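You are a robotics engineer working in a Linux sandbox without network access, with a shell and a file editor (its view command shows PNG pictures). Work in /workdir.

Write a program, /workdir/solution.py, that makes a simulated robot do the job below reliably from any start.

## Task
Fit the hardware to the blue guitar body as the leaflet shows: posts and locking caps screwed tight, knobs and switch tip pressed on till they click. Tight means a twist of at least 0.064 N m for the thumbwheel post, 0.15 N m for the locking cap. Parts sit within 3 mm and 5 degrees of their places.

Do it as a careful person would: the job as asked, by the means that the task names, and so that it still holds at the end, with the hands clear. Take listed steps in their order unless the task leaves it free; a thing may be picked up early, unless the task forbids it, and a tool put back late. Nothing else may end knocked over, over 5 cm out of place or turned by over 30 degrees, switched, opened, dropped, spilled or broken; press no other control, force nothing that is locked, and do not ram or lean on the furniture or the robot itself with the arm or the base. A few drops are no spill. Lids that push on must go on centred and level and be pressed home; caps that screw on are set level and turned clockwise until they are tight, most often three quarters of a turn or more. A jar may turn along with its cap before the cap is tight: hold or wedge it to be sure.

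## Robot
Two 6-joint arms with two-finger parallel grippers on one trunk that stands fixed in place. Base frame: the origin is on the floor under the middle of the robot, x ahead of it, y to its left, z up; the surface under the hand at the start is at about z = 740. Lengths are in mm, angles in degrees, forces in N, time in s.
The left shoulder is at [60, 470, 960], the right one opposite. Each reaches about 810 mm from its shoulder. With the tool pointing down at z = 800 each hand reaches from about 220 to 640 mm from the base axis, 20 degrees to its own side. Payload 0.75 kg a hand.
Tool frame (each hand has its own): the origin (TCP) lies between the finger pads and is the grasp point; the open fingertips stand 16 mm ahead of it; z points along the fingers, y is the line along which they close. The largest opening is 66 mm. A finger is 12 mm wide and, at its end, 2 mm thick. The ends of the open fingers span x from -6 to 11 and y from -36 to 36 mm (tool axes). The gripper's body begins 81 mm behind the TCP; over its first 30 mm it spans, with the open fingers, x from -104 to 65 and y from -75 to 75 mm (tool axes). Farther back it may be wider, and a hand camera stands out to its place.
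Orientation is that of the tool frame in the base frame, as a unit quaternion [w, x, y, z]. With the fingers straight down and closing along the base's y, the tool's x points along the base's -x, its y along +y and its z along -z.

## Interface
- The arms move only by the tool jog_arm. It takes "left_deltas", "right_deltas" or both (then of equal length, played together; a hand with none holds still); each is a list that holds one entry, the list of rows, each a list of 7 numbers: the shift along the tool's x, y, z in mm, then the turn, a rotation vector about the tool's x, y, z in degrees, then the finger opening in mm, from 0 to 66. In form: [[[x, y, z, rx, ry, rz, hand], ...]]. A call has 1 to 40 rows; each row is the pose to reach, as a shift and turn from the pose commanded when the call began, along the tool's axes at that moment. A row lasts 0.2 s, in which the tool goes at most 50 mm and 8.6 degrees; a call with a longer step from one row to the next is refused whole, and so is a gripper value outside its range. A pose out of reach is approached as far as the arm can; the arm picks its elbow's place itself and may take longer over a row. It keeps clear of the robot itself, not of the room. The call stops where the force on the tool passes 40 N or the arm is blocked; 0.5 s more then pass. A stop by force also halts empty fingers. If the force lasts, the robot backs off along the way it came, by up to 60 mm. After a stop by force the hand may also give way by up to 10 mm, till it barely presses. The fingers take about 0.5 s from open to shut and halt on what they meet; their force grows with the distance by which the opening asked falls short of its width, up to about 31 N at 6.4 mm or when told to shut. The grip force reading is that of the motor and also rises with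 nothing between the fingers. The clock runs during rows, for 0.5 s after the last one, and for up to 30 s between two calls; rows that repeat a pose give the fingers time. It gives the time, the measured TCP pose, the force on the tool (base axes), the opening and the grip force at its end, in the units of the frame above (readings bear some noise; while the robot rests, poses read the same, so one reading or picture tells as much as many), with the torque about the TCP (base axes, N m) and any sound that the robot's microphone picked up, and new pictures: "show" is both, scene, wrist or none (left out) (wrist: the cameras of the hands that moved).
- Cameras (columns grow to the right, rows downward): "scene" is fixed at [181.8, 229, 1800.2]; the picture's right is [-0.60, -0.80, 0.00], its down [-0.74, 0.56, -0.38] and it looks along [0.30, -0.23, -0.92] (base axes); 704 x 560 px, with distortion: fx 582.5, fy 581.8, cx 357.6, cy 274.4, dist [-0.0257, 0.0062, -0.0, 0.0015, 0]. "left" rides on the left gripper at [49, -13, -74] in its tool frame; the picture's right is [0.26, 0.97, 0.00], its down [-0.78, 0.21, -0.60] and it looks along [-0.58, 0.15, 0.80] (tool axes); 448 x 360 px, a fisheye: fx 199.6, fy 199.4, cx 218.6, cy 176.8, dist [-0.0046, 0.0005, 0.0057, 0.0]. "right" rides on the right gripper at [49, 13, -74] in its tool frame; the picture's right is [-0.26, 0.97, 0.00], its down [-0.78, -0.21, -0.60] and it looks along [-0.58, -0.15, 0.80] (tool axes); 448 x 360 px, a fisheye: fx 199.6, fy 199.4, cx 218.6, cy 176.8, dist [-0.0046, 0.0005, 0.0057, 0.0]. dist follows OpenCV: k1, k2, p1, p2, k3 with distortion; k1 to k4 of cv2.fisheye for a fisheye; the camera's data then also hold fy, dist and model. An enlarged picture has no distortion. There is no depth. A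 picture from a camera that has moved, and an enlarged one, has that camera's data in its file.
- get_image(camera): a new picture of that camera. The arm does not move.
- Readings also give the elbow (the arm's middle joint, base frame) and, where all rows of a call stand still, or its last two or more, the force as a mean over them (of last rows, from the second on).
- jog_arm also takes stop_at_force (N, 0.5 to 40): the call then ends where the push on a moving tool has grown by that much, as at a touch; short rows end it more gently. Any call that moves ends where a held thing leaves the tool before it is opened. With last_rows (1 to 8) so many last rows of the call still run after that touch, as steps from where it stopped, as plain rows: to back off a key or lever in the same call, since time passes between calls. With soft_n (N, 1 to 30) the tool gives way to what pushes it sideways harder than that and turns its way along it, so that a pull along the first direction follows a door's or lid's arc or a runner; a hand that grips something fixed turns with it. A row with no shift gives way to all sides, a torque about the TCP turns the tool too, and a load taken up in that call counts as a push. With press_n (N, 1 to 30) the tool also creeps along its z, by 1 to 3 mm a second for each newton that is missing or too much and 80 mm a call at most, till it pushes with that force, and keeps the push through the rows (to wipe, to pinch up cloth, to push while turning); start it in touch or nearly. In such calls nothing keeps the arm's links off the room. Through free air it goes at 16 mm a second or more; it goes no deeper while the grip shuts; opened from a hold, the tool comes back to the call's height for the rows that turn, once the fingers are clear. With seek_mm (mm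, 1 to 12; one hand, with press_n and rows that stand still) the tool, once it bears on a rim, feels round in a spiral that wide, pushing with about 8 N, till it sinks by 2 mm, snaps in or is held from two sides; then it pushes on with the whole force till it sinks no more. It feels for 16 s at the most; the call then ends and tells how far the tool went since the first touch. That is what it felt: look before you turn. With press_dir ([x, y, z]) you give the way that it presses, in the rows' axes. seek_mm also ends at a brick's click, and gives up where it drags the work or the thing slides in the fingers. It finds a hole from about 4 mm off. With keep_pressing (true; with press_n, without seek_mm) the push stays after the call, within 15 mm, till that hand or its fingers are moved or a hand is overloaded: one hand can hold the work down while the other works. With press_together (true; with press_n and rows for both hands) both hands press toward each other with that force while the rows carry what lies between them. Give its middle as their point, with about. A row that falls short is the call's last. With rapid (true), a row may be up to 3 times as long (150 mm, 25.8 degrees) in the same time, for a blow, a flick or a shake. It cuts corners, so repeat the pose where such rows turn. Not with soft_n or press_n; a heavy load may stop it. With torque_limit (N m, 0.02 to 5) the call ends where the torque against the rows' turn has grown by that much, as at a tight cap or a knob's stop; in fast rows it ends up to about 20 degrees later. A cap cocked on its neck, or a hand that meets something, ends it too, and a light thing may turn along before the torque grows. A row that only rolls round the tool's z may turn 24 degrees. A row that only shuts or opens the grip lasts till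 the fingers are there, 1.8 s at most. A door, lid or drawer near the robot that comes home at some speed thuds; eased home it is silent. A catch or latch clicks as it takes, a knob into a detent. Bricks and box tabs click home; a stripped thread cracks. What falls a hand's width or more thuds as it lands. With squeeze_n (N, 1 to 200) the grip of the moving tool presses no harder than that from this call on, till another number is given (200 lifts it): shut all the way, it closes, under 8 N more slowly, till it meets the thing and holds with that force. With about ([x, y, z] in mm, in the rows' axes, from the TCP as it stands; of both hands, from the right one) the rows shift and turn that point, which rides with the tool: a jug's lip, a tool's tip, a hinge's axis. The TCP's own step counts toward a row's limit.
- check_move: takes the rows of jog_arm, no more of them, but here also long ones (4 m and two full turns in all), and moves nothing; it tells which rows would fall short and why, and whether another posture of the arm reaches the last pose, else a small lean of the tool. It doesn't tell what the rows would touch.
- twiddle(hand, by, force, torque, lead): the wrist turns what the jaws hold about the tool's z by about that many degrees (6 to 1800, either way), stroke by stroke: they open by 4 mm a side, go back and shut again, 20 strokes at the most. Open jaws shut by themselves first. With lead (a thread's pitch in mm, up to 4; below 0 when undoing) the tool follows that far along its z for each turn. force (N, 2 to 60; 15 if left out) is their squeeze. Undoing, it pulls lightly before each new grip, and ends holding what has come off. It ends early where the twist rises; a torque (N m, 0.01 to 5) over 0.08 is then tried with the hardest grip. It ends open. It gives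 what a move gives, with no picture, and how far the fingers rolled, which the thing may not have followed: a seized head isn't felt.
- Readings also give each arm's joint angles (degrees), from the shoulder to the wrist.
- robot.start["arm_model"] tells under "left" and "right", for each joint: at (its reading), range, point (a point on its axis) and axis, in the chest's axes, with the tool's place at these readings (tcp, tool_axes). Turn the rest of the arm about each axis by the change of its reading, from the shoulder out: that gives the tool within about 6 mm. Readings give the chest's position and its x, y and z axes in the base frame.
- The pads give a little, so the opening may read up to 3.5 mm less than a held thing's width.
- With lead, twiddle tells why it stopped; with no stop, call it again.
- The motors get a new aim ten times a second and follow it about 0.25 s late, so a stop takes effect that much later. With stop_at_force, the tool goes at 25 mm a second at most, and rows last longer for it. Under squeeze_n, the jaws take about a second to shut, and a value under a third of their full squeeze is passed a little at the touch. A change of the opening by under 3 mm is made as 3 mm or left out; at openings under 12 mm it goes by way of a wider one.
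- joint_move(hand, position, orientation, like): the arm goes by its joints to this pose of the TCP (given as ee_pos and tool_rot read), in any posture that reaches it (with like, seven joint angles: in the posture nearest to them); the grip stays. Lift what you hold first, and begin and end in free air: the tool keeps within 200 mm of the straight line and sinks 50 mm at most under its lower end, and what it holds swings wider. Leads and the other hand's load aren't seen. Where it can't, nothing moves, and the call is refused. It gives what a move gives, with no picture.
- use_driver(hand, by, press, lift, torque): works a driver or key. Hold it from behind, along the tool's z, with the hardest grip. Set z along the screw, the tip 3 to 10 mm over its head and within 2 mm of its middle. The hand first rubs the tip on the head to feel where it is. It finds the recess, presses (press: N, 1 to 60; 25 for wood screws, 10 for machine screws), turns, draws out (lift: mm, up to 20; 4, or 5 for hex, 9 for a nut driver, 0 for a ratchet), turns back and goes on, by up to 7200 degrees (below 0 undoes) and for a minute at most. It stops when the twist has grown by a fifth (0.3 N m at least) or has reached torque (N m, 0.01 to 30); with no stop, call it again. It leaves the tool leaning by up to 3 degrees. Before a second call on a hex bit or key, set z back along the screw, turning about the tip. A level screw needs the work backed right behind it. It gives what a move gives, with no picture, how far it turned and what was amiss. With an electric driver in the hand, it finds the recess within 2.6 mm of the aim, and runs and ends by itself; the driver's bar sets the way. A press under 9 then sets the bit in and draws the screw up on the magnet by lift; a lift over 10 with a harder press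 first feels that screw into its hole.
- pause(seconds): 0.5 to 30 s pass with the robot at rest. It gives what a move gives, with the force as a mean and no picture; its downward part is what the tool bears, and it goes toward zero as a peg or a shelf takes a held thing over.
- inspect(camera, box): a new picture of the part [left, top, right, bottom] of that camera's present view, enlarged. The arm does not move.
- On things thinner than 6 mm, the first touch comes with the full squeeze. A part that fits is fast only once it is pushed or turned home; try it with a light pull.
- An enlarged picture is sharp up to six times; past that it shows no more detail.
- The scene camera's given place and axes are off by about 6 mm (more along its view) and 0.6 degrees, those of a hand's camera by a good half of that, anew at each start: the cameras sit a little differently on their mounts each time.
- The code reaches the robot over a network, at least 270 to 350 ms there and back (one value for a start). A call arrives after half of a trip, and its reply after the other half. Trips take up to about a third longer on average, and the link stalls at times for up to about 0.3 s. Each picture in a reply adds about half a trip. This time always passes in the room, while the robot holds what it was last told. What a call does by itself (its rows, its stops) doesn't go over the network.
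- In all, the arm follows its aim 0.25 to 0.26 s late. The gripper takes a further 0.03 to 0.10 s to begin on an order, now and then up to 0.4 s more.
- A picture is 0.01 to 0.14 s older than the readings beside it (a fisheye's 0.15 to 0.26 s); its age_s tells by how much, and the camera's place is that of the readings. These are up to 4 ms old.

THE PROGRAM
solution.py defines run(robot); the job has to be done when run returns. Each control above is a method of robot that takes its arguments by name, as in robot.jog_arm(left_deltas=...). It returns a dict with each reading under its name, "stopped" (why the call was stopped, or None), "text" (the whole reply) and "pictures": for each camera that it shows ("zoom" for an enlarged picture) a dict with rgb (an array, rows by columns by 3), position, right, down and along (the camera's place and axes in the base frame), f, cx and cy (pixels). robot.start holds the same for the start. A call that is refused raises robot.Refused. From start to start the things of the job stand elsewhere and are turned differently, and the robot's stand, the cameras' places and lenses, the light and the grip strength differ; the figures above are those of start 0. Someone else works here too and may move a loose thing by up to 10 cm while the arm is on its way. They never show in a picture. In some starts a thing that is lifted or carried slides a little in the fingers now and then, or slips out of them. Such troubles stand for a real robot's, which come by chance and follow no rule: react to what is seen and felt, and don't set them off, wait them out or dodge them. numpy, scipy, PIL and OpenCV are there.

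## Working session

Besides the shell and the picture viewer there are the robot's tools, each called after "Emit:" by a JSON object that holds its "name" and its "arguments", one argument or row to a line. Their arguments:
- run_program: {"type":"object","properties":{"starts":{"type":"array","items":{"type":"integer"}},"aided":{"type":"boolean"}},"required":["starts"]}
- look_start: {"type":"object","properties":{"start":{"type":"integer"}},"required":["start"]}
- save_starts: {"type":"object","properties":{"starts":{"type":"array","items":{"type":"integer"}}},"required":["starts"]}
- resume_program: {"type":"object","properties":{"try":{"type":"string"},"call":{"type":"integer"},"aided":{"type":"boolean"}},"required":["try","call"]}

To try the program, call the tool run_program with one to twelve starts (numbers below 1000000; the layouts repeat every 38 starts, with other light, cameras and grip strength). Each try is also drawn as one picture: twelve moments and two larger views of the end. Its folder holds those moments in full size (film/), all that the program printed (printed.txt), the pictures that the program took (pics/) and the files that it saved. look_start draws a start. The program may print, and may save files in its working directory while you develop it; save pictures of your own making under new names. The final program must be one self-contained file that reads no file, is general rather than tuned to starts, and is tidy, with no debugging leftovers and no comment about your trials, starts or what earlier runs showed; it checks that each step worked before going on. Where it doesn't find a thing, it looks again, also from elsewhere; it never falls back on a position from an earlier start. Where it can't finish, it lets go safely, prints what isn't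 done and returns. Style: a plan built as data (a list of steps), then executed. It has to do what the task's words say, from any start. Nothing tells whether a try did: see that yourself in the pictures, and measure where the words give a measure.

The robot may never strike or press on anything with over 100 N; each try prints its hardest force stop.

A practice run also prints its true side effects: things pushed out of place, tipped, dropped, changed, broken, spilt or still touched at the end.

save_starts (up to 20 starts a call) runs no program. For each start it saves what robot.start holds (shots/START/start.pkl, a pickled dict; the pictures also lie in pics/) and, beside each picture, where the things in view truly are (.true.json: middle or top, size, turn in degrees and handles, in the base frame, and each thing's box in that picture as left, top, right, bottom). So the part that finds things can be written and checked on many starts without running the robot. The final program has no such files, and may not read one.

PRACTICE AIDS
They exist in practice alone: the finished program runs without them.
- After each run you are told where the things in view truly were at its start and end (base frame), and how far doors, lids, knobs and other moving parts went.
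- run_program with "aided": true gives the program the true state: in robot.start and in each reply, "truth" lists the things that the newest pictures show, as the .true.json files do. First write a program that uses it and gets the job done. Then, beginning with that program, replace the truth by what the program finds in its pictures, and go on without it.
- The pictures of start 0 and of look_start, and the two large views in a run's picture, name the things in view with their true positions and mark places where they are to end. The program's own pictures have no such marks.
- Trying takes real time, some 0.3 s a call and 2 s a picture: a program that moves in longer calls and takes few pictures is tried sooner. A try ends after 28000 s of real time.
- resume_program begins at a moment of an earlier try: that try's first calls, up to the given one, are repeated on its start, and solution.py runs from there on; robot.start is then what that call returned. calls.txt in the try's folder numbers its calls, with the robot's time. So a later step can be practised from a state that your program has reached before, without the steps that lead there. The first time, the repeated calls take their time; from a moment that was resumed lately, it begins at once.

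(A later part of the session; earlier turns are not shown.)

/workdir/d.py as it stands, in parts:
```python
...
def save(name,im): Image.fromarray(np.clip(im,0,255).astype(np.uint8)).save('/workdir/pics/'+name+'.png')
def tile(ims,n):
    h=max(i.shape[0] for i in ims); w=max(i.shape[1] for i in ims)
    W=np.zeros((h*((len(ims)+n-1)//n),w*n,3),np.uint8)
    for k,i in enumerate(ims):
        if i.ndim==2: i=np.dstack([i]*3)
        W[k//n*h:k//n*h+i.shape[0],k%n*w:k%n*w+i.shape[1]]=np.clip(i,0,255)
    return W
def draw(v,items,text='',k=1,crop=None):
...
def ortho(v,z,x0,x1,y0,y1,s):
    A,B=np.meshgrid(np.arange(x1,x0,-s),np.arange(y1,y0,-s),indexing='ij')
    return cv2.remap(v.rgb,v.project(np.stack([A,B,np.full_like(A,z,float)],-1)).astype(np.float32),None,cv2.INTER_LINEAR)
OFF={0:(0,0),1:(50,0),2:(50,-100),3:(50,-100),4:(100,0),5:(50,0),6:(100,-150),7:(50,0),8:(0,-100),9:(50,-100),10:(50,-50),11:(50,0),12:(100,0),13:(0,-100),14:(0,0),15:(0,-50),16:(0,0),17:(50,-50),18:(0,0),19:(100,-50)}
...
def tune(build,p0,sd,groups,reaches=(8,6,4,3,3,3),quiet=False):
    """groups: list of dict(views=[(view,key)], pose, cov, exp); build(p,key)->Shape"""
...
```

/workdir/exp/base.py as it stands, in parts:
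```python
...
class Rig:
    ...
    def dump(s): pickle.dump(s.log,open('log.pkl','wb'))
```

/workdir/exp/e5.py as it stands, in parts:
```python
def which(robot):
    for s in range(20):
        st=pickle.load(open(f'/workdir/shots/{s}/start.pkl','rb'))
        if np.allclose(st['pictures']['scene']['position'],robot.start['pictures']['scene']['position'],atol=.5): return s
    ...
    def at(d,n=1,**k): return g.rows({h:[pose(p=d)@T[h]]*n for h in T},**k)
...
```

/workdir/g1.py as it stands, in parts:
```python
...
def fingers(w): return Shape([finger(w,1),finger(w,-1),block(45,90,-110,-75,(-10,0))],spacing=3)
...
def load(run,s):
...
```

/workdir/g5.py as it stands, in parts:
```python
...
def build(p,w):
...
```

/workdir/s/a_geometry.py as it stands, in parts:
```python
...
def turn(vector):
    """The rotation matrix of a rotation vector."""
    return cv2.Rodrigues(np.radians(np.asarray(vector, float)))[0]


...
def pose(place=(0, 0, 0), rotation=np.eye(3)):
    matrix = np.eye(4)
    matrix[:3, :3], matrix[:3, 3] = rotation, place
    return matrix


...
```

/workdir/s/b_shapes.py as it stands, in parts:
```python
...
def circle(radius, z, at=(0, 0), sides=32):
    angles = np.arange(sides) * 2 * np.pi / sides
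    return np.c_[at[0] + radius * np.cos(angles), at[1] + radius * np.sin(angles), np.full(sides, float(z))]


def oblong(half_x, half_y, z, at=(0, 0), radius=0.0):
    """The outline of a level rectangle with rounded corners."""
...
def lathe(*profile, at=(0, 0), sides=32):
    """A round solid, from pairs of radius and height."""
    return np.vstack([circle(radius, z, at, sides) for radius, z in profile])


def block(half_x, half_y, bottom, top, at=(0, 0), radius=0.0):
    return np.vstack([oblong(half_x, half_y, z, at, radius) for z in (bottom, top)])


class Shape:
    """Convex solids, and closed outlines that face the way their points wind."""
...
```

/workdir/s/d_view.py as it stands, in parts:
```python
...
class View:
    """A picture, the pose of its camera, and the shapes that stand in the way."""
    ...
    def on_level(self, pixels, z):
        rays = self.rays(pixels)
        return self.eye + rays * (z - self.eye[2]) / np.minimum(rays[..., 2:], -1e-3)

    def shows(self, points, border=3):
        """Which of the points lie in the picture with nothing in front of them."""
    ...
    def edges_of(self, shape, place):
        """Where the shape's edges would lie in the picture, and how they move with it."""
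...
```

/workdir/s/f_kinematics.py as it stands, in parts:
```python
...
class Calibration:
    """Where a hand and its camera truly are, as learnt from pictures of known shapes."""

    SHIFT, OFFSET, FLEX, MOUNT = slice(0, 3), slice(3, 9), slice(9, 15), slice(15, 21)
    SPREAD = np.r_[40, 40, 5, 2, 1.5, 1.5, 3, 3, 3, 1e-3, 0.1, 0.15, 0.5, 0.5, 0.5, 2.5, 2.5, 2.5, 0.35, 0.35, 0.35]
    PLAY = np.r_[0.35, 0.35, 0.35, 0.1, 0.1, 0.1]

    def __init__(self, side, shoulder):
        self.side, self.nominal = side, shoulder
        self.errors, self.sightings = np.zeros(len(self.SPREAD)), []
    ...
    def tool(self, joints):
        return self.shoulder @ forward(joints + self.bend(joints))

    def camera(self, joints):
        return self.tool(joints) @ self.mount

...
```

```bash
cd /workdir; cat g6.py; python - <<'E'
import numpy as np
O=np.load('outline2.npy')*1.0023
a=np.radians(.12); O=O@np.array([[np.cos(a),np.sin(a)],[-np.sin(a),np.cos(a)]])
np.set_printoptions(precision=1,suppress=True,linewidth=200); print(O.round(1).tolist())
E
python - <<'E'
import json
t=json.load(open('/workdir/shots/2/pics/000_scene.true.json')); print(json.dumps(t)[:1800])
E
```

```text
from g1 import *
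ALL=pickle.load(open('all.pkl','rb'))
O=np.load('outline2.npy')*1.0023; B=body(O,(35.5,19.5),(0,-88))
V=[];Vz=[]
for run,s,h,c,used,fing in ALL:
    if run!='007': continue
    for d in [d for d,f in used]+fing:
        v=View(d['p'],c.camera(d['q']),[(fingers(d['w']),c.tool(d['q']),3)])
        f=fit([v],B,np.eye(4),[1,1,1,.2,.2,.2],5); G=inverse(f.pose); v.camera=G@v.camera; v.screens=[(fingers(d['w']),G@c.tool(d['q']),3)]
        (Vz if d['zoom'] else V).append(v)
def groups(V): return [dict(views=[(v,0)],pose=np.eye(4),exp=np.eye(4),cov=[.15,.15,.15,.01,.01,.01]) for v in V]
def safe(build,p,V,n=8): return [v for v in V if v.edges_of(build(p,0),np.eye(4)).weights.sum()>n]
hull=Shape([np.vstack([np.c_[O,np.full(len(O),z)] for z in (0,-44)])],spacing=50)
if sys.argv[1]=='mat':
    for v in V: v.screens.append((hull,np.eye(4),3))
    def mat(p,k): return Shape([],[oblong(p[0],p[1],p[4],p[2:4])],8)
    p0=[168,427,-2,-3,-44]; W=safe(mat,p0,V[::2]); p=tune(mat,p0,5,groups(W),(10,6,4,3,3))
    def holder(p,k): return Shape([block(p[0],p[1],-44,p[4],p[2:4],1.5)],[circle(p[5],p[4],(p[2],p[3]+s*p[6]),16) for s in (1,-1)],2)
    def strip(p,k): return Shape([block(p[0],p[1],-44,p[4],p[2:4],1.5)],spacing=3)
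    p1=[7,35,0,-275,-29,2.7,22]; W=safe(holder,p1,V,20); p1=tune(holder,p1,5,groups(W),(10,6,4,3,3))
    p2=[9,85,-127,320,-41]; W2=safe(strip,p2,V,30); p2=tune(strip,p2,5,groups(W2),(10,6,4,3,3))
    save('a',tile([draw(v,[(mat(p,0),np.eye(4)),(holder(p1,0),np.eye(4)),(strip(p2,0),np.eye(4))]) for v in W[:4]+W2[:4]],4))
else:
    def bush(p,k): return Shape([],[circle(r,p[5],(s*p[0]+p[1],p[2])) for s in (1,-1) for r in p[3:5]])
    def stud(p,k): return Shape([q for s in (1,-1) for q in (lathe((p[3],0),(p[3],p[4]),at=(s*p[0]+p[1],p[2])),lathe((p[5],p[4]),(p[5],p[6]-1),(p[5]-.8,p[6]),at=(s*p[0]+p[1],p[2])))])
    def pots(p,k): return Shape([q for at in np.reshape(p[:6],(3,2)) for q in (lathe((p[6],0),(p[6],p[7]),at=at,sides=6),lathe((p[8],p[7]),(p[8],p[9]-1),(p[8]-.8,p[9]),at=at))])
    def switch(p,k): return Shape([lathe((p[2],0),(p[2],p[3]),at=p[:2]),lathe((p[4],p[3]),(p[4],p[5]),at=p[:2]),lathe((p[6],p[5]),(p[6],p[7]),at=p[:2])])
    out=[]
    for b,p0 in ((bush,[43,0,44,6.5,2.7,.1]),(stud,[43,0,91.5,7,2,3,24]),(pots,[-92,17,-108,71,-92,127,7,2.5,3,17]),(switch,[78,-144,16,1,7,4,1.6,16])):
        W=safe(b,p0,Vz+V[::2]); print(len(W)); p=tune(b,p0,3,groups(W),(6,4,3,3,3)); out.append((b(p,0),np.eye(4)))
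    save('a',tile([draw(v,out) for v in Vz[:16:2]],4))
[[98.7, 177.8], [89.1, 183.2], [74.9, 189.2], [63.2, 192.7], [50.5, 195.3], [39.2, 196.8], [22.7, 197.6], [6.3, 197.1], [-4.2, 196.2], [-26.3, 192.0], [-66.3, 180.8], [-97.8, 173.1], [-105.5, 170.5], [-113.7, 166.3], [-121.0, 160.9], [-127.0, 154.7], [-133.2, 145.9], [-138.6, 133.8], [-142.1, 121.3], [-144.7, 109.4], [-146.6, 90.9], [-146.0, 73.8], [-144.9, 65.8], [-142.0, 51.5], [-136.0, 33.6], [-126.9, 16.0], [-112.5, -3.2], [-105.5, -14.8], [-99.8, -27.6], [-96.3, -40.2], [-95.3, -47.5], [-94.9, -56.9], [-96.1, -69.3], [-99.5, -81.8], [-108.5, -105.4], [-110.2, -113.8], [-111.6, -124.9], [-111.4, -137.4], [-109.4, -148.8], [-105.6, -157.3], [-100.6, -161.8], [-96.7, -163.1], [-91.1, -163.2], [-86.4, -162.0], [-81.3, -159.7], [-76.7, -156.2], [-72.5, -152.2], [-63.5, -138.5], [-59.0, -133.2], [-53.9, -130.4], [-48.6, -130.8], [-45.7, -132.5], [-41.6, -136.2], [-39.2, -139.7], [-36.8, -144.4], [-34.2, -155.7], [-33.8, -170.5], [-33.1, -177.7], [-31.1, -183.6], [-27.8, -189.7], [-26.7, -183.3], [-27.1, -129.0], [-26.2, -125.4], [-24.2, -124.4], [-21.5, -124.2], [24.0, -124.2], [26.5, -125.5], [27.6, -128.0], [27.5, -180.8], [27.2, -185.8], [30.4, -186.8], [32.0, -184.6], [34.4, -179.9], [36.5, -164.8], [37.6, -161.1], [40.5, -158.4], [43.9, -158.1], [47.1, -159.3], [50.4, -160.9], [55.5, -166.9], [57.4, -170.8], [59.9, -177.1], [64.2, -195.8], [67.6, -201.7], [72.0, -206.2], [75.6, -207.9], [79.2, -208.9], [84.0, -209.0], [89.4, -208.0], [93.8, -206.0], [96.9, -203.8], [99.9, -200.7], [103.4, -196.5], [108.3, -184.2], [111.7, -169.1], [113.5, -151.7], [113.6, -133.3], [112.2, -116.4], [109.1, -98.9], [105.7, -86.9], [99.5, -69.7], [97.0, -60.1], [95.6, -48.7], [95.9, -37.9], [99.3, -24.5], [104.4, -12.7], [113.5, 2.2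], [127.2, 20.8], [133.2, 32.2], [136.9, 41.0], [141.0, 53.4], [143.8, 65.3], [145.5, 77.7], [146.0, 92.3], [144.6, 106.5], [142.1, 118.7], [138.4, 130.7], [133.4, 142.4], [127.1, 152.7], [117.8, 163.4], [107.6, 172.0]]
{"time_s": 0.0, "things": [{"name": "black humbucker pickup", "centre": [646.0, 274.0, 762.0], "size": [38.0, 70.0, 27.0], "yaw": -5.0, "tilt": 0, "foot_top_z": [749.0, 776.0], "box": [153, 400, 217, 462]}, {"name": "pickup ring", "centre": [411.0, 288.0, 752.0], "size": [47.0, 90.0, 7.0], "yaw": 23.0, "tilt": 0, "foot_top_z": [749.0, 756.0], "box": [383, 426, 466, 491]}, {"name": "cream humbucker pickup", "centre": [566.0, 159.0, 762.0], "size": [38.0, 70.0, 27.0], "yaw": 14.0, "tilt": 0, "foot_top_z": [749.0, 776.0], "box": [269, 357, 306, 406]}, {"name": "pickup ring", "centre": [472.0, 180.0, 752.0], "size": [47.0, 90.0, 7.0], "yaw": -90.0, "tilt": 0, "foot_top_z": [749.0, 756.0], "box": [324, 386, 407, 414]}, {"name": "guitar bridge", "centre": [587.0, -375.0, 755.0], "size": [16.0, 102.0, 12.0], "yaw": -90.0, "tilt": 0, "foot_top_z": [749.0, 761.0], "box": [302, 258, 308, 264]}, {"name": "brass saddle", "centre": [409.0, 187.0, 756.0], "size": [6.0, 8.0, 14.0], "yaw": 155.0, "tilt": 0, "foot_top_z": [749.0, 763.0], "box": [419, 395, 428, 409]}, {"name": "brass saddle", "centre": [630.0, 207.0, 756.0], "size": [6.0, 8.0, 14.0], "yaw": 55.0, "tilt": 0, "foot_top_z": [749.0, 763.0], "box": [216, 396, 226, 411]}, {"name": "brass saddle", "centre": [539.0, 257.0, 756.0], "size": [6.0, 8.0, 14.0], "yaw": -150.0, "tilt": 0, "foot_top_z": [749.0, 763.0], "box": [290, 423, 299, 439]}, {"name": "brass saddle", "centre": [499.0, 220.0, 756.0], "size": [6.0, 8.0, 14.0], "yaw": 76.0, "tilt": 0, "foot_top_z": [749.0, 763.0], "box": [334, 407, 343, 421]}, {"name":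 "brass saddle", "centre": [579.0, 219.0, 756.0], "size": [6.0, 8.0, 14.0], "yaw": 149.0, "tilt": 0, "foot_top_z": [749.0, 763.0], "box": [259, 403, 269, 418]}, {"name": "brass saddle", "centre": [654.0, 192.0, 756.0], 
```

```bash
cd /workdir; python - <<'E'
import json,glob,collections
c=collections.Counter()
for f in glob.glob('shots/*/pics/*.true.json'):
    t=json.load(open(f))
    for k in t: 
        if k not in('time_s','things'): c['KEY '+k]+=1
    for x in t['things']: c[x['name']]+=1
print(c)
import pickle
log=pickle.load(open('runs/005_start0/log.pkl','rb'))
c={}
for n,k,r,t,cmd,tag in log:
    for x in r.get('truth',[]) or []: 
        c[x['name']]=x
for k,v in c.items(): print(v)
E
ls runs/005_start0; cat runs/005_start0/printed.txt | tail -5
```

```text
Counter({'brass saddle': 360, 'pickup ring': 120, 'thumbwheel post': 120, 'locking cap': 120, 'black humbucker pickup': 60, 'cream humbucker pickup': 60, 'guitar bridge': 60, 'tailpiece': 60})
{'name': 'black humbucker pickup', 'centre': [640.0, 252.0, 758.0], 'size': [38.0, 70.0, 27.0], 'yaw': -79.0, 'tilt': 8, 'foot_top_z': [740.0, 777.0]}
{'name': 'pickup ring', 'centre': [402.0, 255.0, 752.0], 'size': [47.0, 90.0, 7.0], 'yaw': 150.0, 'tilt': 0, 'foot_top_z': [749.0, 756.0]}
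{'name': 'cream humbucker pickup', 'centre': [637.0, 371.0, 753.0], 'size': [38.0, 70.0, 27.0], 'yaw': 5.0, 'tilt': 0, 'foot_top_z': [740.0, 767.0]}
{'name': 'guitar bridge', 'centre': [526.0, -266.0, 755.0], 'size': [16.0, 102.0, 12.0], 'yaw': 77.0, 'tilt': 0, 'foot_top_z': [749.0, 761.0]}
{'name': 'brass saddle', 'centre': [489.0, 276.0, 756.0], 'size': [6.0, 8.0, 14.0], 'yaw': 59.0, 'tilt': 0, 'foot_top_z': [749.0, 763.0]}
{'name': 'tailpiece', 'centre': [537.0, -325.0, 755.0], 'size': [18.0, 106.0, 13.0], 'yaw': -70.0, 'tilt': 0, 'foot_top_z': [749.0, 762.0]}
{'name': 'thumbwheel post', 'centre': [316.0, -305.0, 760.0], 'size': [22.0, 22.0, 27.0], 'yaw': -127.0, 'tilt': 90, 'foot_top_z': [747.0, 773.0]}
{'name': 'locking cap', 'centre': [513.0, -434.0, 755.0], 'size': [20.0, 20.0, 12.0], 'yaw': 47.0, 'tilt': 0, 'foot_top_z': [749.0, 761.0]}
calls.txt
film
film.png
log.pkl
pics
printed.txt
solution.py
2.54 times; it has an f, cx and cy of its own {'position': array([476.7, 260.2, 883.1]), 'right': array([0.2165, 0.9672, 0.1327]), 'down': array([ 0.9162, -0.2482,  0.3147]), 'along': array([ 0.3373,  0.0534, -0.9398]), 'f': 506.2, 'cx': 207.5, 'cy': 379.4, 'age_s': 0.219}
no bush 0 -15
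```

```bash
cd /workdir; cat > mkdata.py <<'E'
from g1 import *
ALL=pickle.load(open('all.pkl','rb')); out={}
for run,s,h,c,used,fing in ALL:
    D=load('005' if run=='004' else run,s)[h]
    L=[dict(p=d['p'],camera=c.camera(d['q']),tool=c.tool(d['q']),w=d['w'],h=h,zoom=d['zoom']) for d in D if d['tag']=='survey' or run=='004']
    out.setdefault(s,[]).extend(L)
pickle.dump(out,open('views.pkl','wb'))
E
python mkdata.py; cat > g10.py <<'E'
from g1 import *
VS=pickle.load(open('views.pkl','rb'))
V=[View(d['p'],d['camera'],[(fingers(d['w']),d['tool'],3)]) for s in VS for d in VS[s] if d['zoom'] and d['h']=='right']
def groups(V): return [dict(views=[(v,0)],pose=np.eye(4),exp=np.eye(4),cov=[1,1,.7,.01,.01,.01]) for v in V]
def safe(build,p,V,n=8): return [v for v in V if v.edges_of(build(p,0),np.eye(4)).weights.sum()>n]
def holder(p,k): return Shape([block(p[0],p[1],-44,p[4],p[2:4],1.5)],[circle(p[5],p[4],(p[2],p[3]+s*p[6]),16) for s in (1,-1)],2)
def peg(p,k): return Shape([lathe((p[2],-44),(p[2],p[3]),at=p[:2],sides=12)],spacing=.5)
p1=[7,36,-14,-277,-31,2.7,24]; W=safe(holder,p1,V,40); p1=tune(holder,p1,4,groups(W),(14,10,6,4,3,3))
p2=[-134,-256,1.7,-35]; W2=safe(peg,p2,V,12); p2=tune(peg,p2,[3,3,.5,3],groups(W2),(14,10,6,4,3,3)); print(len(W),len(W2))
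save('a',tile([draw(v,[(holder(p1,0),np.eye(4)),(peg(p2,0),np.eye(4))]) for v in W[2::6][:4]+W2[::3][:4]],4))
E
python g10.py
```

```text
p [   6.04   34.81  -14.67 -278.37  -30.01    2.88   22.03] 
  sd [0.03 0.1  0.17 0.19 0.08 0.07 0.12] score 0.63
p [-134.23 -257.13    1.33  -35.64] 
  sd [0.49 0.43 0.06 0.19] score 0.32
44 7
```

View /workdir/pics/a.png

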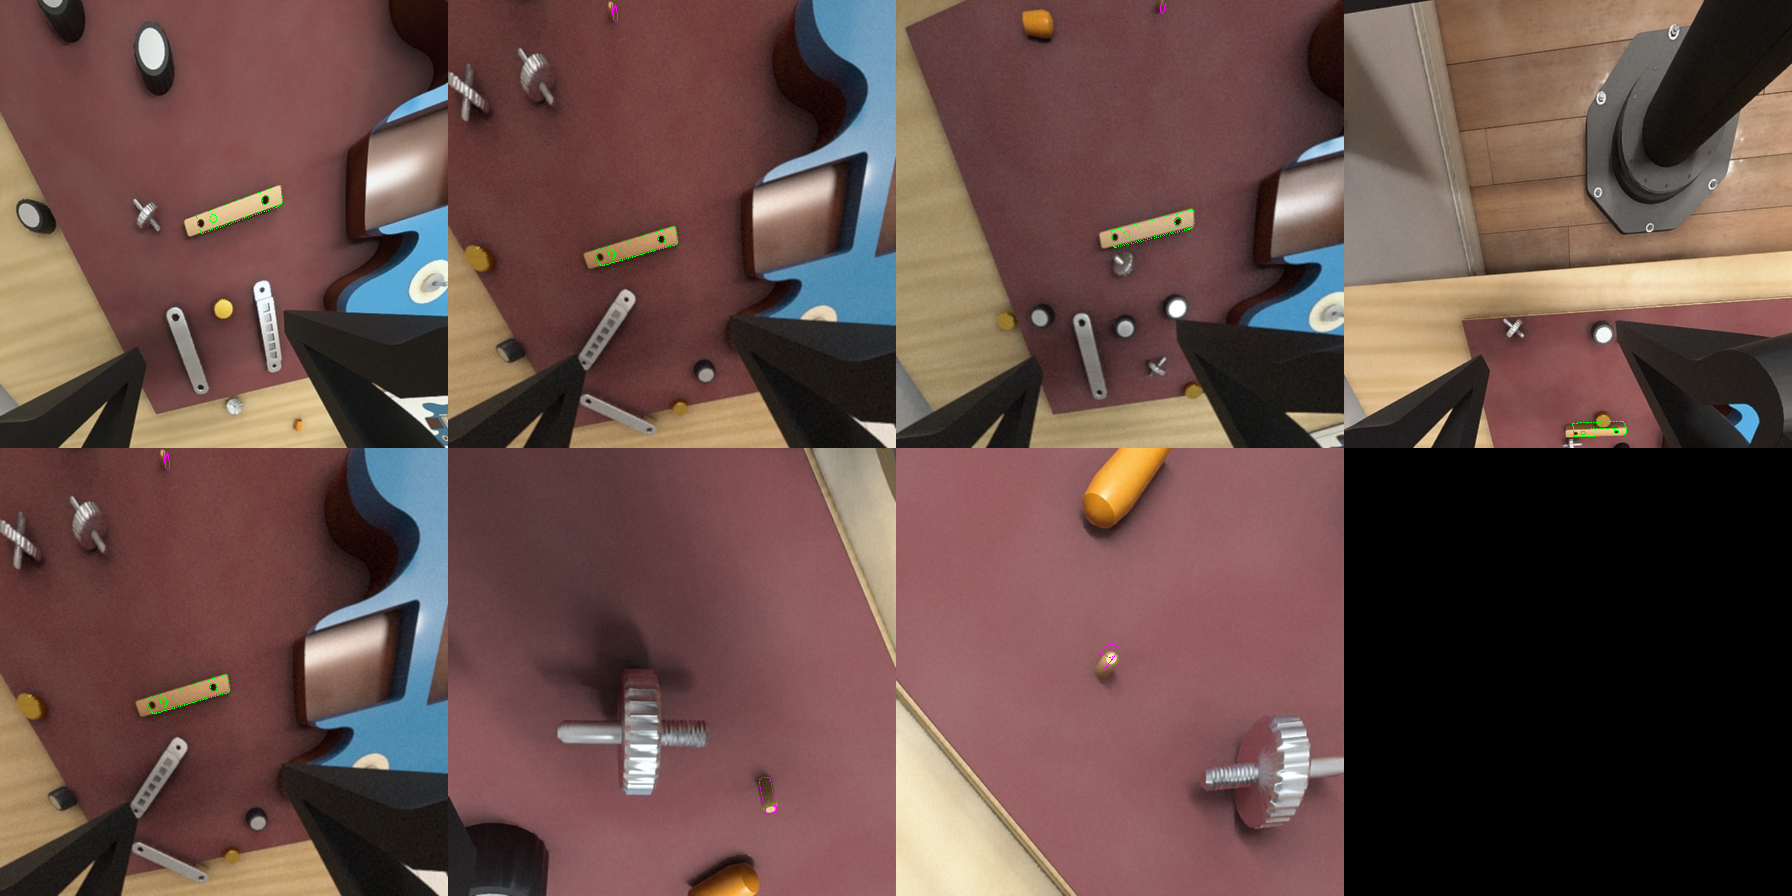

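```bash
cd /workdir; sed -i 's/p1=\[7,36,-14,-277,-31,2.7,24\]/p1=[6,41,-14.6,-284.5,-30,2.8,28]/; s/p2=\[-134,-256,1.7,-35\]/p2=[-135,-257,1.5,-36]/' g10.py; python g10.py
python - <<'E'
import numpy as np, textwrap
O=np.load('/workdir/outline2.npy')*1.0023
a=np.radians(.12); O=O@np.array([[np.cos(a),np.sin(a)],[-np.sin(a),np.cos(a)]])
s=' '.join('(%s,_%s),'%(('%.1f'%x),('%.1f'%y)) for x,y in O)
t='\n'.join('    '+l.replace('_',' ') for l in textwrap.wrap(s,114))
open('/workdir/outline.txt','w').write(t)
E
cat > s/c_catalogue.py <<E


# ----------------------------------------------------------------- catalogue

OUTLINE = np.array([
$(cat outline.txt)])
MAT, TABLE = -44.0, -53.0
CAVITIES = [(0, 0), (0, -88)]
BUSHINGS = [(43, 44), (-43, 44)]
STUDS = [(43, 92), (-43, 92)]
POTS = [(-92, 18), (-108, 72), (-92, 128)]
SWITCH = (78, -144)
POCKETS = (np.arange(6) - 2.5) * 10.5

BODY = Shape([], [np.c_[OUTLINE, np.zeros(len(OUTLINE))]] + [oblong(35.5, 19.5, 0, at) for at in CAVITIES], 4)
NECK_POCKET = block(28, 33, MAT, -16, (0, -157))
MAT_BOARD = block(169, 429, TABLE, MAT, (0, -4))
RACKS = [block(9, 84, MAT, -39.6, (-125, 321)), block(6, 41, MAT, -30, (-14.6, -284.5)),
         lathe((1.5, MAT), (1.5, -35.5), at=(-134.5, -257), sides=8)]
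BUSHING = Shape([], [circle(6.5, 0.15), circle(2.7, 0.15)], 0.7)
STUD = Shape([lathe((7, 0), (7, 2)), lathe((2.8, 2), (2.8, 21.8), (2.2, 22.6))])
POT = Shape([lathe((2.9, 2.8), (2.9, 14.6), (2.2, 15.4))], spacing=0.7)
LEVER = Shape([lathe((16, 0), (16, 0.8)), lathe((1.7, 4), (1.7, 15))])


class Kind:
    """A sort of part. Its origin is the middle of its underside, and x runs along it.

    colour: the colour class that shows on its faces, which are all of it unless given.
    rests: the turns from upright in which it can lie.
    grips: for each way to pinch it, the closing axis, the width, and the half length and heights of the faces.
    """

    def __init__(self, name, solids, colour, rests, grips, outlines=(), pieces=None, faces=None):
        self.name, self.colour, self.grips = name, colour, grips
        self.pieces = pieces or solids
        self.faces = faces or self.pieces
        self.corners = np.vstack(self.pieces)
        self.middle = Z * self.corners[:, 2].max() / 2
        self.radius = norm(self.corners - self.middle, axis=1).max()
        self.round = grips[0][2] == 0
        self.shape = Shape(solids, outlines, max(self.radius / 25, 0.5))
        self.rests = [turn(rest) for rest in rests]

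    def resting(self, rest, heading, at, level):
        """Its pose when it lies on a level with its middle over a point."""
        rotation = turn(Z * heading) @ rest
        return pose(np.r_[at[:2] - (rotation @ self.middle)[:2], level - (self.corners @ rotation[2]).min()], rotation)


def pickup(name, colour):
    bobbins = [block(35, 9.45, 23.3, 26.1, (0, y), 9.44) for y in (9.45, -9.45)]
    poles = [circle(2.35, 26.9, (x * 10.1 / 10.5, y), 12) for x in POCKETS for y in (9.45, -9.45)]
    return Kind(name, [block(35, 19, 0, 0.9), block(34.2, 18.9, 0.9, 23.3, radius=7)] + bobbins, colour,
                [0 * Y], [(Y, 38, 25, 14, 26)], poles, faces=bobbins)


RING_BARS = [(9.4 / 2, 23.5, (x, 0)) for x in (40.3, -40.3)] + [(45, 2, (0, y)) for y in (21.5, -21.5)]
BLACK_PICKUP, CREAM_PICKUP = pickup('black pickup', 'dark'), pickup('cream pickup', 'light')
RING = Kind('pickup ring', [block(45, 23.5, 0, 7, radius=3)], 'light', [0 * Y], [(Y, 47, 40, 0, 7)],
            [oblong(35.6, 19.55, 7)], [block(a, b, 0, 7, at) for a, b, at in RING_BARS],
            [oblong(a, b, 7, at) for a, b, at in RING_BARS])
POST = Kind('thumbwheel post',
            [lathe((2.4, 0), (2.4, 9)), lathe((11, 9), (11, 15)), lathe((2, 15), (2, 25.5), (1.3, 27))],
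            'light', [90 * Y, 47 * Y, 131 * Y], [(Y, 22, 0, 9, 15)])
BRIDGE = Kind('bridge', [block(51, 7.9, 0, 5.7, radius=6.9), block(34.5, 8, 5.7, 11.8, radius=1)], 'light',
              [0 * Y], [(Y, 16, 33, 0, 12)],
              [oblong(4.25, 3.4, 11.8, (x, 0)) for x in POCKETS] + [circle(2.5, 5.7, (x, 0), 16) for x in (43, -43)],
              faces=[oblong(34.5, 8, 11.8)] + [oblong(7, 7.9, 5.7, (x, 0), 4) for x in (44, -44)])
SADDLE = Kind('saddle', [np.vstack([block(4, 3, 0, 11.1), oblong(3.8, 0.6, 14)])], 'gold',
              [0 * Y, 90 * X, 90 * Y], [(Y, 6, 4, 0, 11), (X, 8, 3, 0, 12)])
TAILPIECE = Kind('tailpiece', [block(53, 8.8, 0, 12.8, radius=7.9)], 'light', [0 * Y], [(Y, 18, 42, 0, 12)],
                 [circle(3.9, 12.8, (x, 0), 16) for x in (43, -43)], faces=[oblong(53, 8.8, 12.8, radius=7.9)])
CAP = Kind('locking cap', [lathe((10, 0), (10, 10.5), (8.7, 12))], 'gold', [0 * Y, 90 * Y, 180 * Y],
           [(Y, 20, 0, 0, 10.5)], [circle(3.3, 0, sides=16)[::-1]])
KNOB = Kind('knob', [lathe((11, 0), (11, 14), (9.5, 16))], 'grey', [0 * Y, 90 * Y, 180 * Y],
            [(Y, 22, 0, 0, 14)], [circle(7.5, 16.1), circle(3.5, 0, sides=16)[::-1]])
TIP = Kind('switch tip', [lathe((3.7, 0), (4.7, 13), (3.3, 18))], 'gold', [90 * Y, 0 * Y, 180 * Y],
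           [(Y, 9, 0, 2, 15)], [circle(2.3, 0, sides=16)[::-1]])
E
python -c "
from d import *
print(CAP.radius,len(POST.shape.points))"
```

```text
p [   6.03   39.94  -14.83 -283.61  -29.83    2.92   27.05] 
  sd [0.03 0.08 0.16 0.17 0.07 0.04 0.08] score 0.77
p [-134.23 -257.73    1.69  -35.99] 
  sd [0.61 0.56 0.06 0.18] score 0.33
48 4
11.661903789690601 2080
```

```bash
cd /workdir; sed -i 's/block(6, 41, MAT, -30, (-14.6, -284.5))/block(6, 40, MAT, -30, (-14.8, -283.6))/' s/c_catalogue.py; cat > g11.py <<'E'
from d import *
ims=[]
for s in range(20):
    st=pickle.load(open(f'shots/{s}/start.pkl','rb')); p=st['pictures']['scene']
    cam=pose(np.array(p['position'])-[445+OFF[s][0],-6+OFF[s][1],793],np.array([p['right'],p['down'],p['along']]).T)
    v=View(p,cam); im=ortho(v,-53,-350,600,-650,650,3).copy()
    for x in range(-300,600,100): im[int((600-x)/3),::4]=255
    for y in range(-600,650,100): im[::4,int((650-y)/3)]=255
    for x in json.load(open(f'shots/{s}/pics/000_scene.true.json'))['things']:
        c=np.array(x['centre'])-[445+OFF[s][0],-6+OFF[s][1],793]; cv2.circle(im,(int((650-c[1])/3),int((600-c[0])/3)),2,(0,255,0),-1)
    cv2.putText(im,str(s),(3,20),0,.7,(255,0,0),2); ims.append(im)
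save('a',tile(ims,4))
E
python g11.py
```

```text
(no output)
```

View /workdir/pics/a.png

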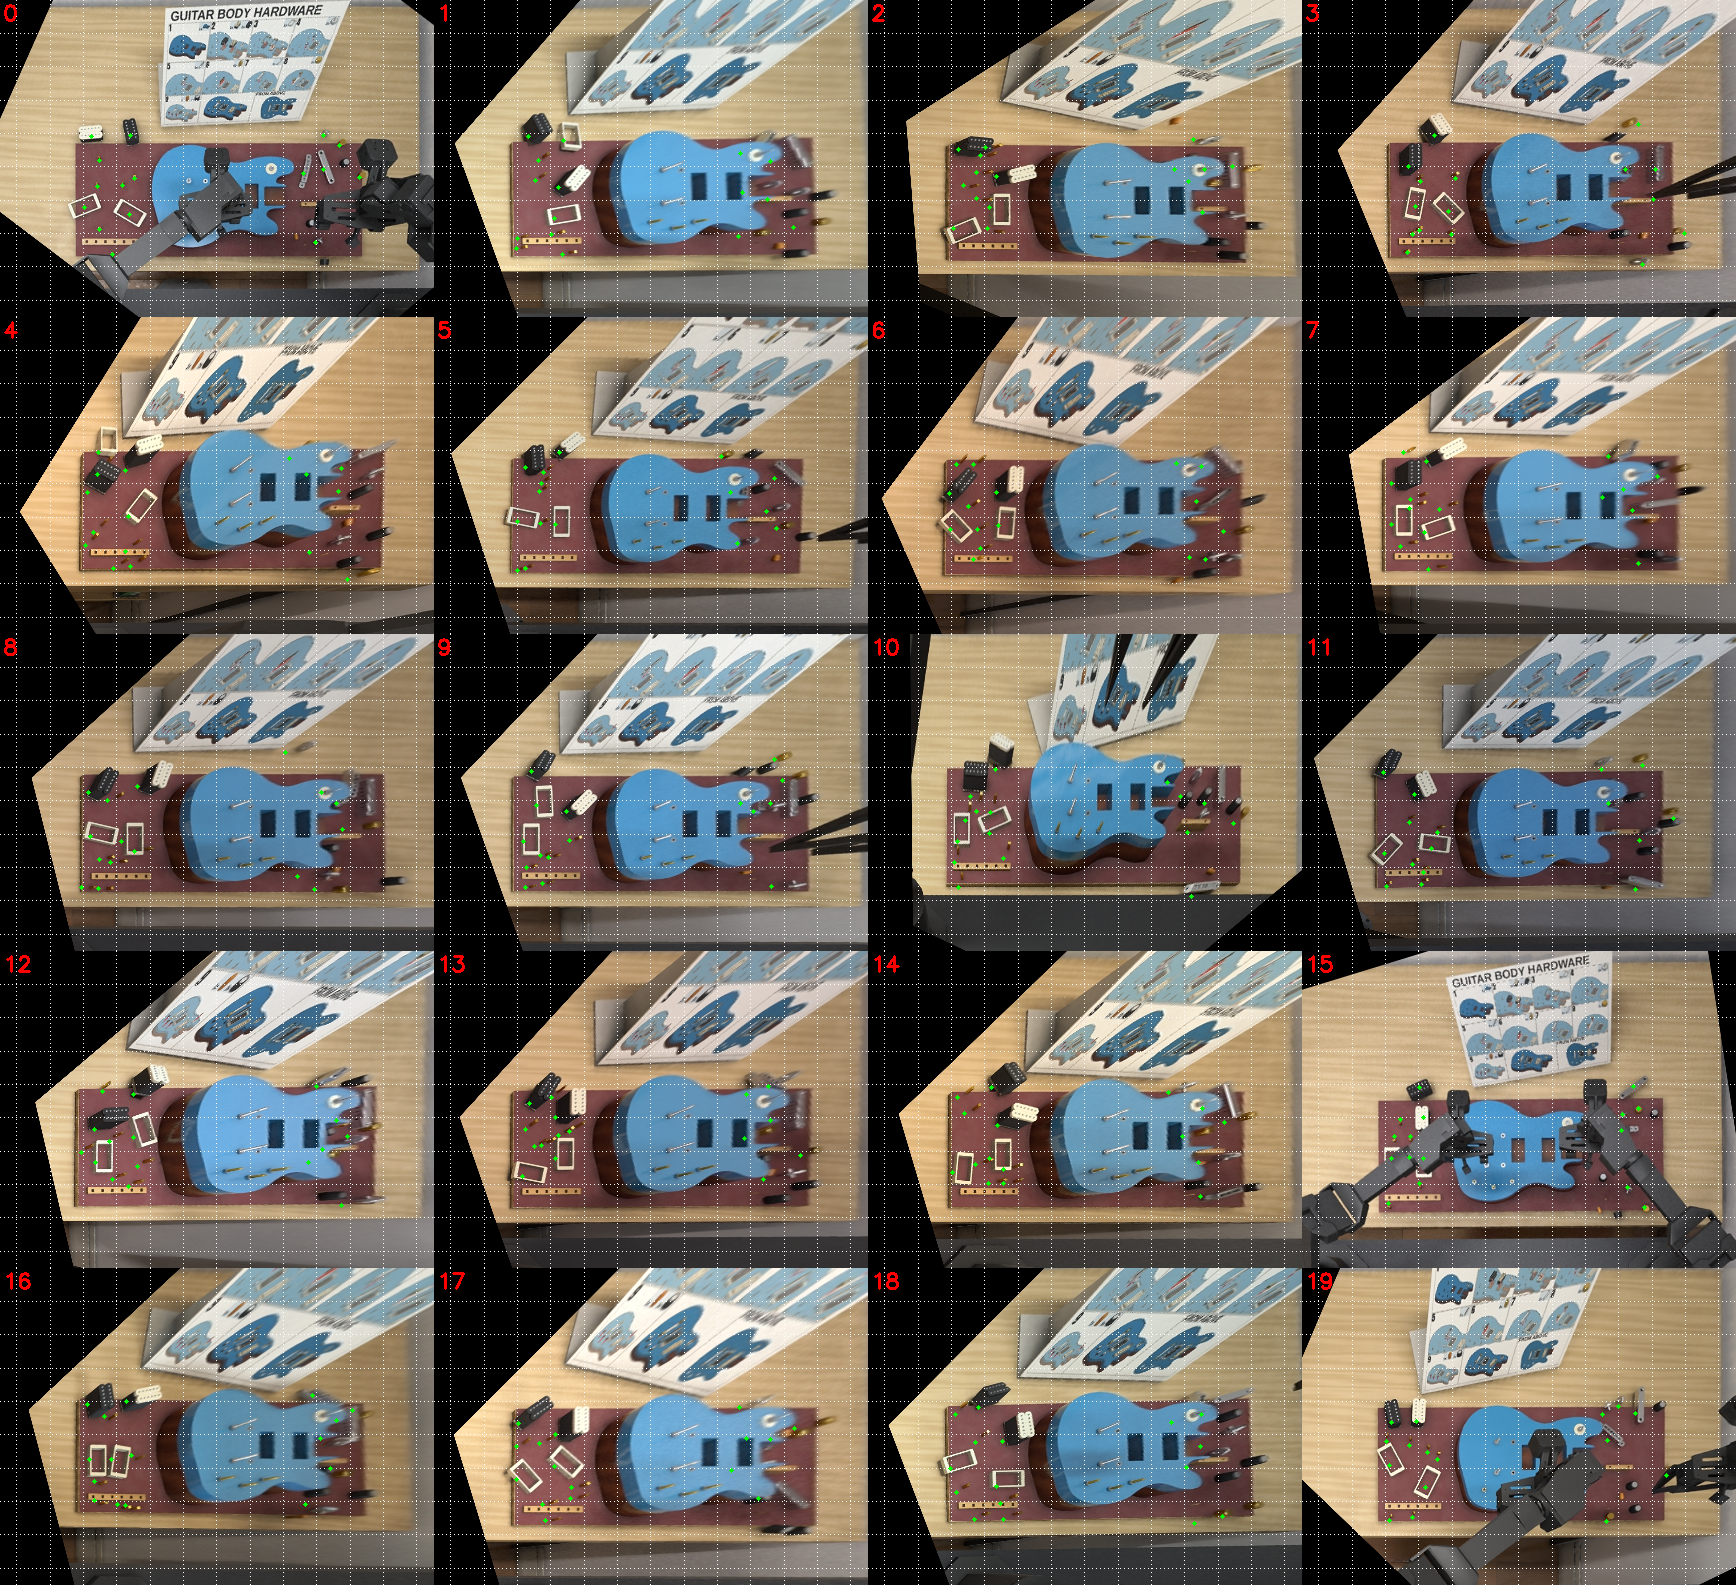

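```bash
cd /workdir; python - <<'E'
s=open('s/c_catalogue.py').read()
s=s[:s.index('class Kind:')]+'''GOLD, LIGHT, DARK = range(3)


class Kind:
    """A sort of part. Its origin is the middle of its underside, and x runs along it.

    paint: the colours that show on it, each with its patch; a mirroring face has none.
    rests: the turns from upright in which it can lie.
    grips: for each way to pinch it, the closing axis, the width, and the half length and heights of the faces.
    """

    def __init__(self, name, solids, paint, rests, grips, outlines=(), pieces=None):
        self.name, self.grips, self.pieces = name, grips, pieces or solids
        self.paint = paint if isinstance(paint, list) else [(paint, piece) for piece in self.pieces]
        self.corners = np.vstack(self.pieces)
        self.middle = Z * self.corners[:, 2].max() / 2
        self.radius = norm(self.corners - self.middle, axis=1).max()
        self.round = grips[0][2] == 0
        self.shape = Shape(solids, outlines, max(self.radius / 20, 0.5))
        self.rests = [turn(rest) for rest in rests]

    def resting(self, rest, heading, at, level):
        """Its pose when it lies on a level with its middle over a point."""
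        rotation = turn(Z * heading) @ rest
        return pose(np.r_[at[:2] - (rotation @ self.middle)[:2], level - (self.corners @ rotation[2]).min()], rotation)

    def headings(self, rest, step):
        """The headings, a step apart, at which it looks different."""
        standing = abs(rest[2, 2]) > 0.99
        return [0] if standing and self.round else np.arange(0, 180 if standing else 360, step)


def pickup(name, colour):
    body = block(34.2, 18.9, 0.9, 23.3, radius=7)
    bobbins = [block(35, 9.45, 23.3, 26.1, (0, y), 9.44) for y in (9.45, -9.45)]
    poles = [circle(2.35, 26.9, ((k - 2.5) * 10.1, y), 12) for k in range(6) for y in (9.45, -9.45)]
    return Kind(name, [block(35, 19, 0, 0.9), body] + bobbins, [(DARK, body)] + [(colour, b) for b in bobbins],
                [0 * Y], [(Y, 38, 25, 14, 26)], poles)


RING_BARS = [(4.7, 23.5, (x, 0)) for x in (40.3, -40.3)] + [(45, 2, (0, y)) for y in (21.5, -21.5)]
KNOB_BODY = lathe((11, 0), (11, 14), (9.5, 16))

BLACK_PICKUP, CREAM_PICKUP = pickup('black pickup', DARK), pickup('cream pickup', LIGHT)
RING = Kind('pickup ring', [block(45, 23.5, 0, 7, radius=3)], [(LIGHT, oblong(a, b, 7, at)) for a, b, at in RING_BARS],
            [0 * Y], [(Y, 47, 40, 0, 7)], [oblong(35.6, 19.55, 7)], [block(a, b, 0, 7, at) for a, b, at in RING_BARS])
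POST = Kind('thumbwheel post',
            [lathe((2.4, 0), (2.4, 9)), lathe((11, 9), (11, 15)), lathe((2, 15), (2, 25.5), (1.3, 27))],
            LIGHT, [90 * Y, 47 * Y, 131 * Y], [(Y, 22, 0, 9, 15)])
BRIDGE = Kind('bridge', [block(51, 7.9, 0, 5.7, radius=6.9), block(34.5, 8, 5.7, 11.8, radius=1)],
              [(LIGHT, oblong(7, 7.9, 5.7, (x, 0), 4)) for x in (44, -44)] + [(LIGHT, oblong(34.5, 8, 11.8))],
              [0 * Y], [(Y, 16, 33, 0, 12)],
              [oblong(4.25, 3.4, 11.8, (x, 0)) for x in POCKETS] + [circle(2.5, 5.7, (x, 0), 16) for x in (43, -43)])
SADDLE = Kind('saddle', [np.vstack([block(4, 3, 0, 11.1), oblong(3.8, 0.6, 14)])], GOLD,
              [0 * Y, 90 * X, 90 * Y], [(Y, 6, 4, 0, 11), (X, 8, 3, 0, 12)])
TAILPIECE = Kind('tailpiece', [block(53, 8.8, 0, 12.8, radius=7.9)], [(LIGHT, oblong(53, 8.8, 12.8, radius=7.9))],
                 [0 * Y], [(Y, 18, 42, 0, 12)], [circle(3.9, 12.8, (x, 0), 16) for x in (43, -43)])
CAP = Kind('locking cap', [lathe((10, 0), (10, 10.5), (8.7, 12))], GOLD,
           [0 * Y, 90 * Y, 180 * Y], [(Y, 20, 0, 0, 10.5)], [circle(3.3, 0, sides=16)[::-1]])
KNOB = Kind('knob', [KNOB_BODY], [(DARK, KNOB_BODY), (LIGHT, circle(7.5, 16.1))],
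            [0 * Y, 90 * Y, 180 * Y], [(Y, 22, 0, 0, 14)], [circle(7.5, 16.1), circle(3.5, 0, sides=16)[::-1]])
TIP = Kind('switch tip', [lathe((3.7, 0), (4.7, 13), (3.3, 18))], GOLD,
           [86 * Y, 0 * Y, 180 * Y], [(Y, 9, 0, 2, 15)], [circle(2.3, 0, sides=16)[::-1]])
'''
open('s/c_catalogue.py','w').write(s)
E
cat > g12.py <<'E'
from g1 import *
VS=pickle.load(open('views.pkl','rb'))
# tint of wood against its brightness
for s in VS:
  for h in SIDES:
    P=[];M=[]
    for d in VS[s]:
        if not d['zoom'] or d['h']!=h: continue
        v=View(d['p'],d['camera'],[(fingers(d['w']),d['tool'],6)]); u=np.mgrid[5:443:8,5:443:8].reshape(2,-1).T; c=cv2.blur(v.rgb,(3,3))[u[:,1],u[:,0]].astype(float)+10
        X_=v.on_level(u,-53); ok=v.shows(X_)
        wood=ok&(X_[:,0]>-200)&(X_[:,0]<300)&((abs(X_[:,1])>450)|((abs(X_[:,0])>185)&(abs(X_[:,1])>300)))&(abs(X_[:,1])<560); mat=ok&(abs(X_[:,0])<150)&(abs(X_[:,1])>270)&(abs(X_[:,1])<400)
        P.append(c[wood]); M.append(c[mat])
    P=np.vstack(P); M=np.vstack(M); t0=np.median(np.log(M[:,2]/M[:,0])); t=np.log(P[:,2]/P[:,0])-t0
    print(s,h[0],'mat %.2f rg %.2f R %3d'%(t0,np.median(np.log(M[:,0]/M[:,1])),np.median(M[:,0])-10),' '.join('%5.2f/%.2f'%(np.median(t[k]),np.percentile(t[k],95)) if k.sum()>20 else '    -     ' for a,b in ((100,160),(160,200),(200,225),(225,240),(240,250),(250,256)) for k in [(P[:,0]-10>=a)&(P[:,0]-10<b)]),'rg %.2f'%np.median(np.log(P[:,0]/P[:,1])))
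E
python g12.py
```

```text
2 l mat -0.48 rg 0.44 R 139     -          -       0.06/0.12  0.09/0.15  0.08/0.16  0.13/0.21 rg 0.10
2 r mat -0.45 rg 0.42 R 122     -       0.01/0.04  0.03/0.05  0.05/0.09     -          -      rg 0.13
4 l mat -0.59 rg 0.51 R 140     -       0.06/0.19  0.06/0.10  0.08/0.13  0.08/0.13  0.11/0.18 rg 0.18
4 r mat -0.58 rg 0.52 R 128 -0.02/0.03  0.00/0.03  0.02/0.05  0.04/0.09     -          -      rg 0.22
6 l mat -0.52 rg 0.49 R 127     -       0.03/0.06  0.04/0.08  0.06/0.09  0.08/0.10     -      rg 0.19
6 r mat -0.53 rg 0.48 R  97  0.03/0.45  0.02/0.05  0.04/0.06     -          -          -      rg 0.19
8 l mat -0.47 rg 0.45 R 132     -          -       0.06/0.12  0.08/0.12  0.09/0.16  0.14/0.19 rg 0.13
8 r mat -0.43 rg 0.44 R 132     -       0.03/0.06  0.05/0.08  0.05/0.07  0.06/0.09     -      rg 0.14
10 l mat -0.44 rg 0.43 R 107     -       0.03/0.06  0.05/0.09  0.06/0.10     -          -      rg 0.14
10 r mat -0.39 rg 0.40 R 100 -0.03/0.01 -0.01/0.02     -          -          -          -      rg 0.12
11 l mat -0.50 rg 0.48 R 124     -       0.04/0.09  0.05/0.09  0.07/0.10     -          -      rg 0.18
11 r mat -0.49 rg 0.48 R 120 -0.03/0.01  0.00/0.03  0.03/0.07     -          -          -      rg 0.19
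12 l mat -0.41 rg 0.42 R 128     -          -       0.08/0.14  0.11/0.16     -          -      rg 0.09
12 r mat -0.47 rg 0.47 R 127  0.01/0.42  0.01/0.04  0.03/0.06  0.05/0.07     -          -      rg 0.17
15 l mat -0.40 rg 0.43 R 130     -       0.05/0.10  0.05/0.10  0.06/0.11  0.10/0.13     -      rg 0.13
15 r mat -0.43 rg 0.45 R 116 -0.00/0.35  0.03/0.06  0.05/0.07     -          -          -      rg 0.15
18 l mat -0.52 rg 0.48 R 160     -          -       0.07/0.09     -       0.06/0.09  0.12/0.22 rg 0.12
18 r mat -0.47 rg 0.44 R 123 -0.00/0.08  0.02/0.05  0.04/0.08     -          -          -      rg 0.14
19 l mat -0.25 rg 0.31 R 139     -          -       0.03/0.06  0.06/0.11  0.08/0.14  0.11/0.15 rg 0.00
19 r mat -0.47 rg 0.45 R 122  0.03/0.41  0.01/0.04  0.03/0.06  0.02/0.09     -          -      rg 0.16
0 l mat -0.41 rg 0.43 R 133     -       0.05/0.31  0.06/0.37  0.18/0.40  0.08/0.29  0.18/0.40 rg 0.05
0 r mat -0.37 rg 0.39 R 110  0.01/0.05  0.02/0.05  0.04/0.06  0.06/0.08     -          -      rg 0.10
```

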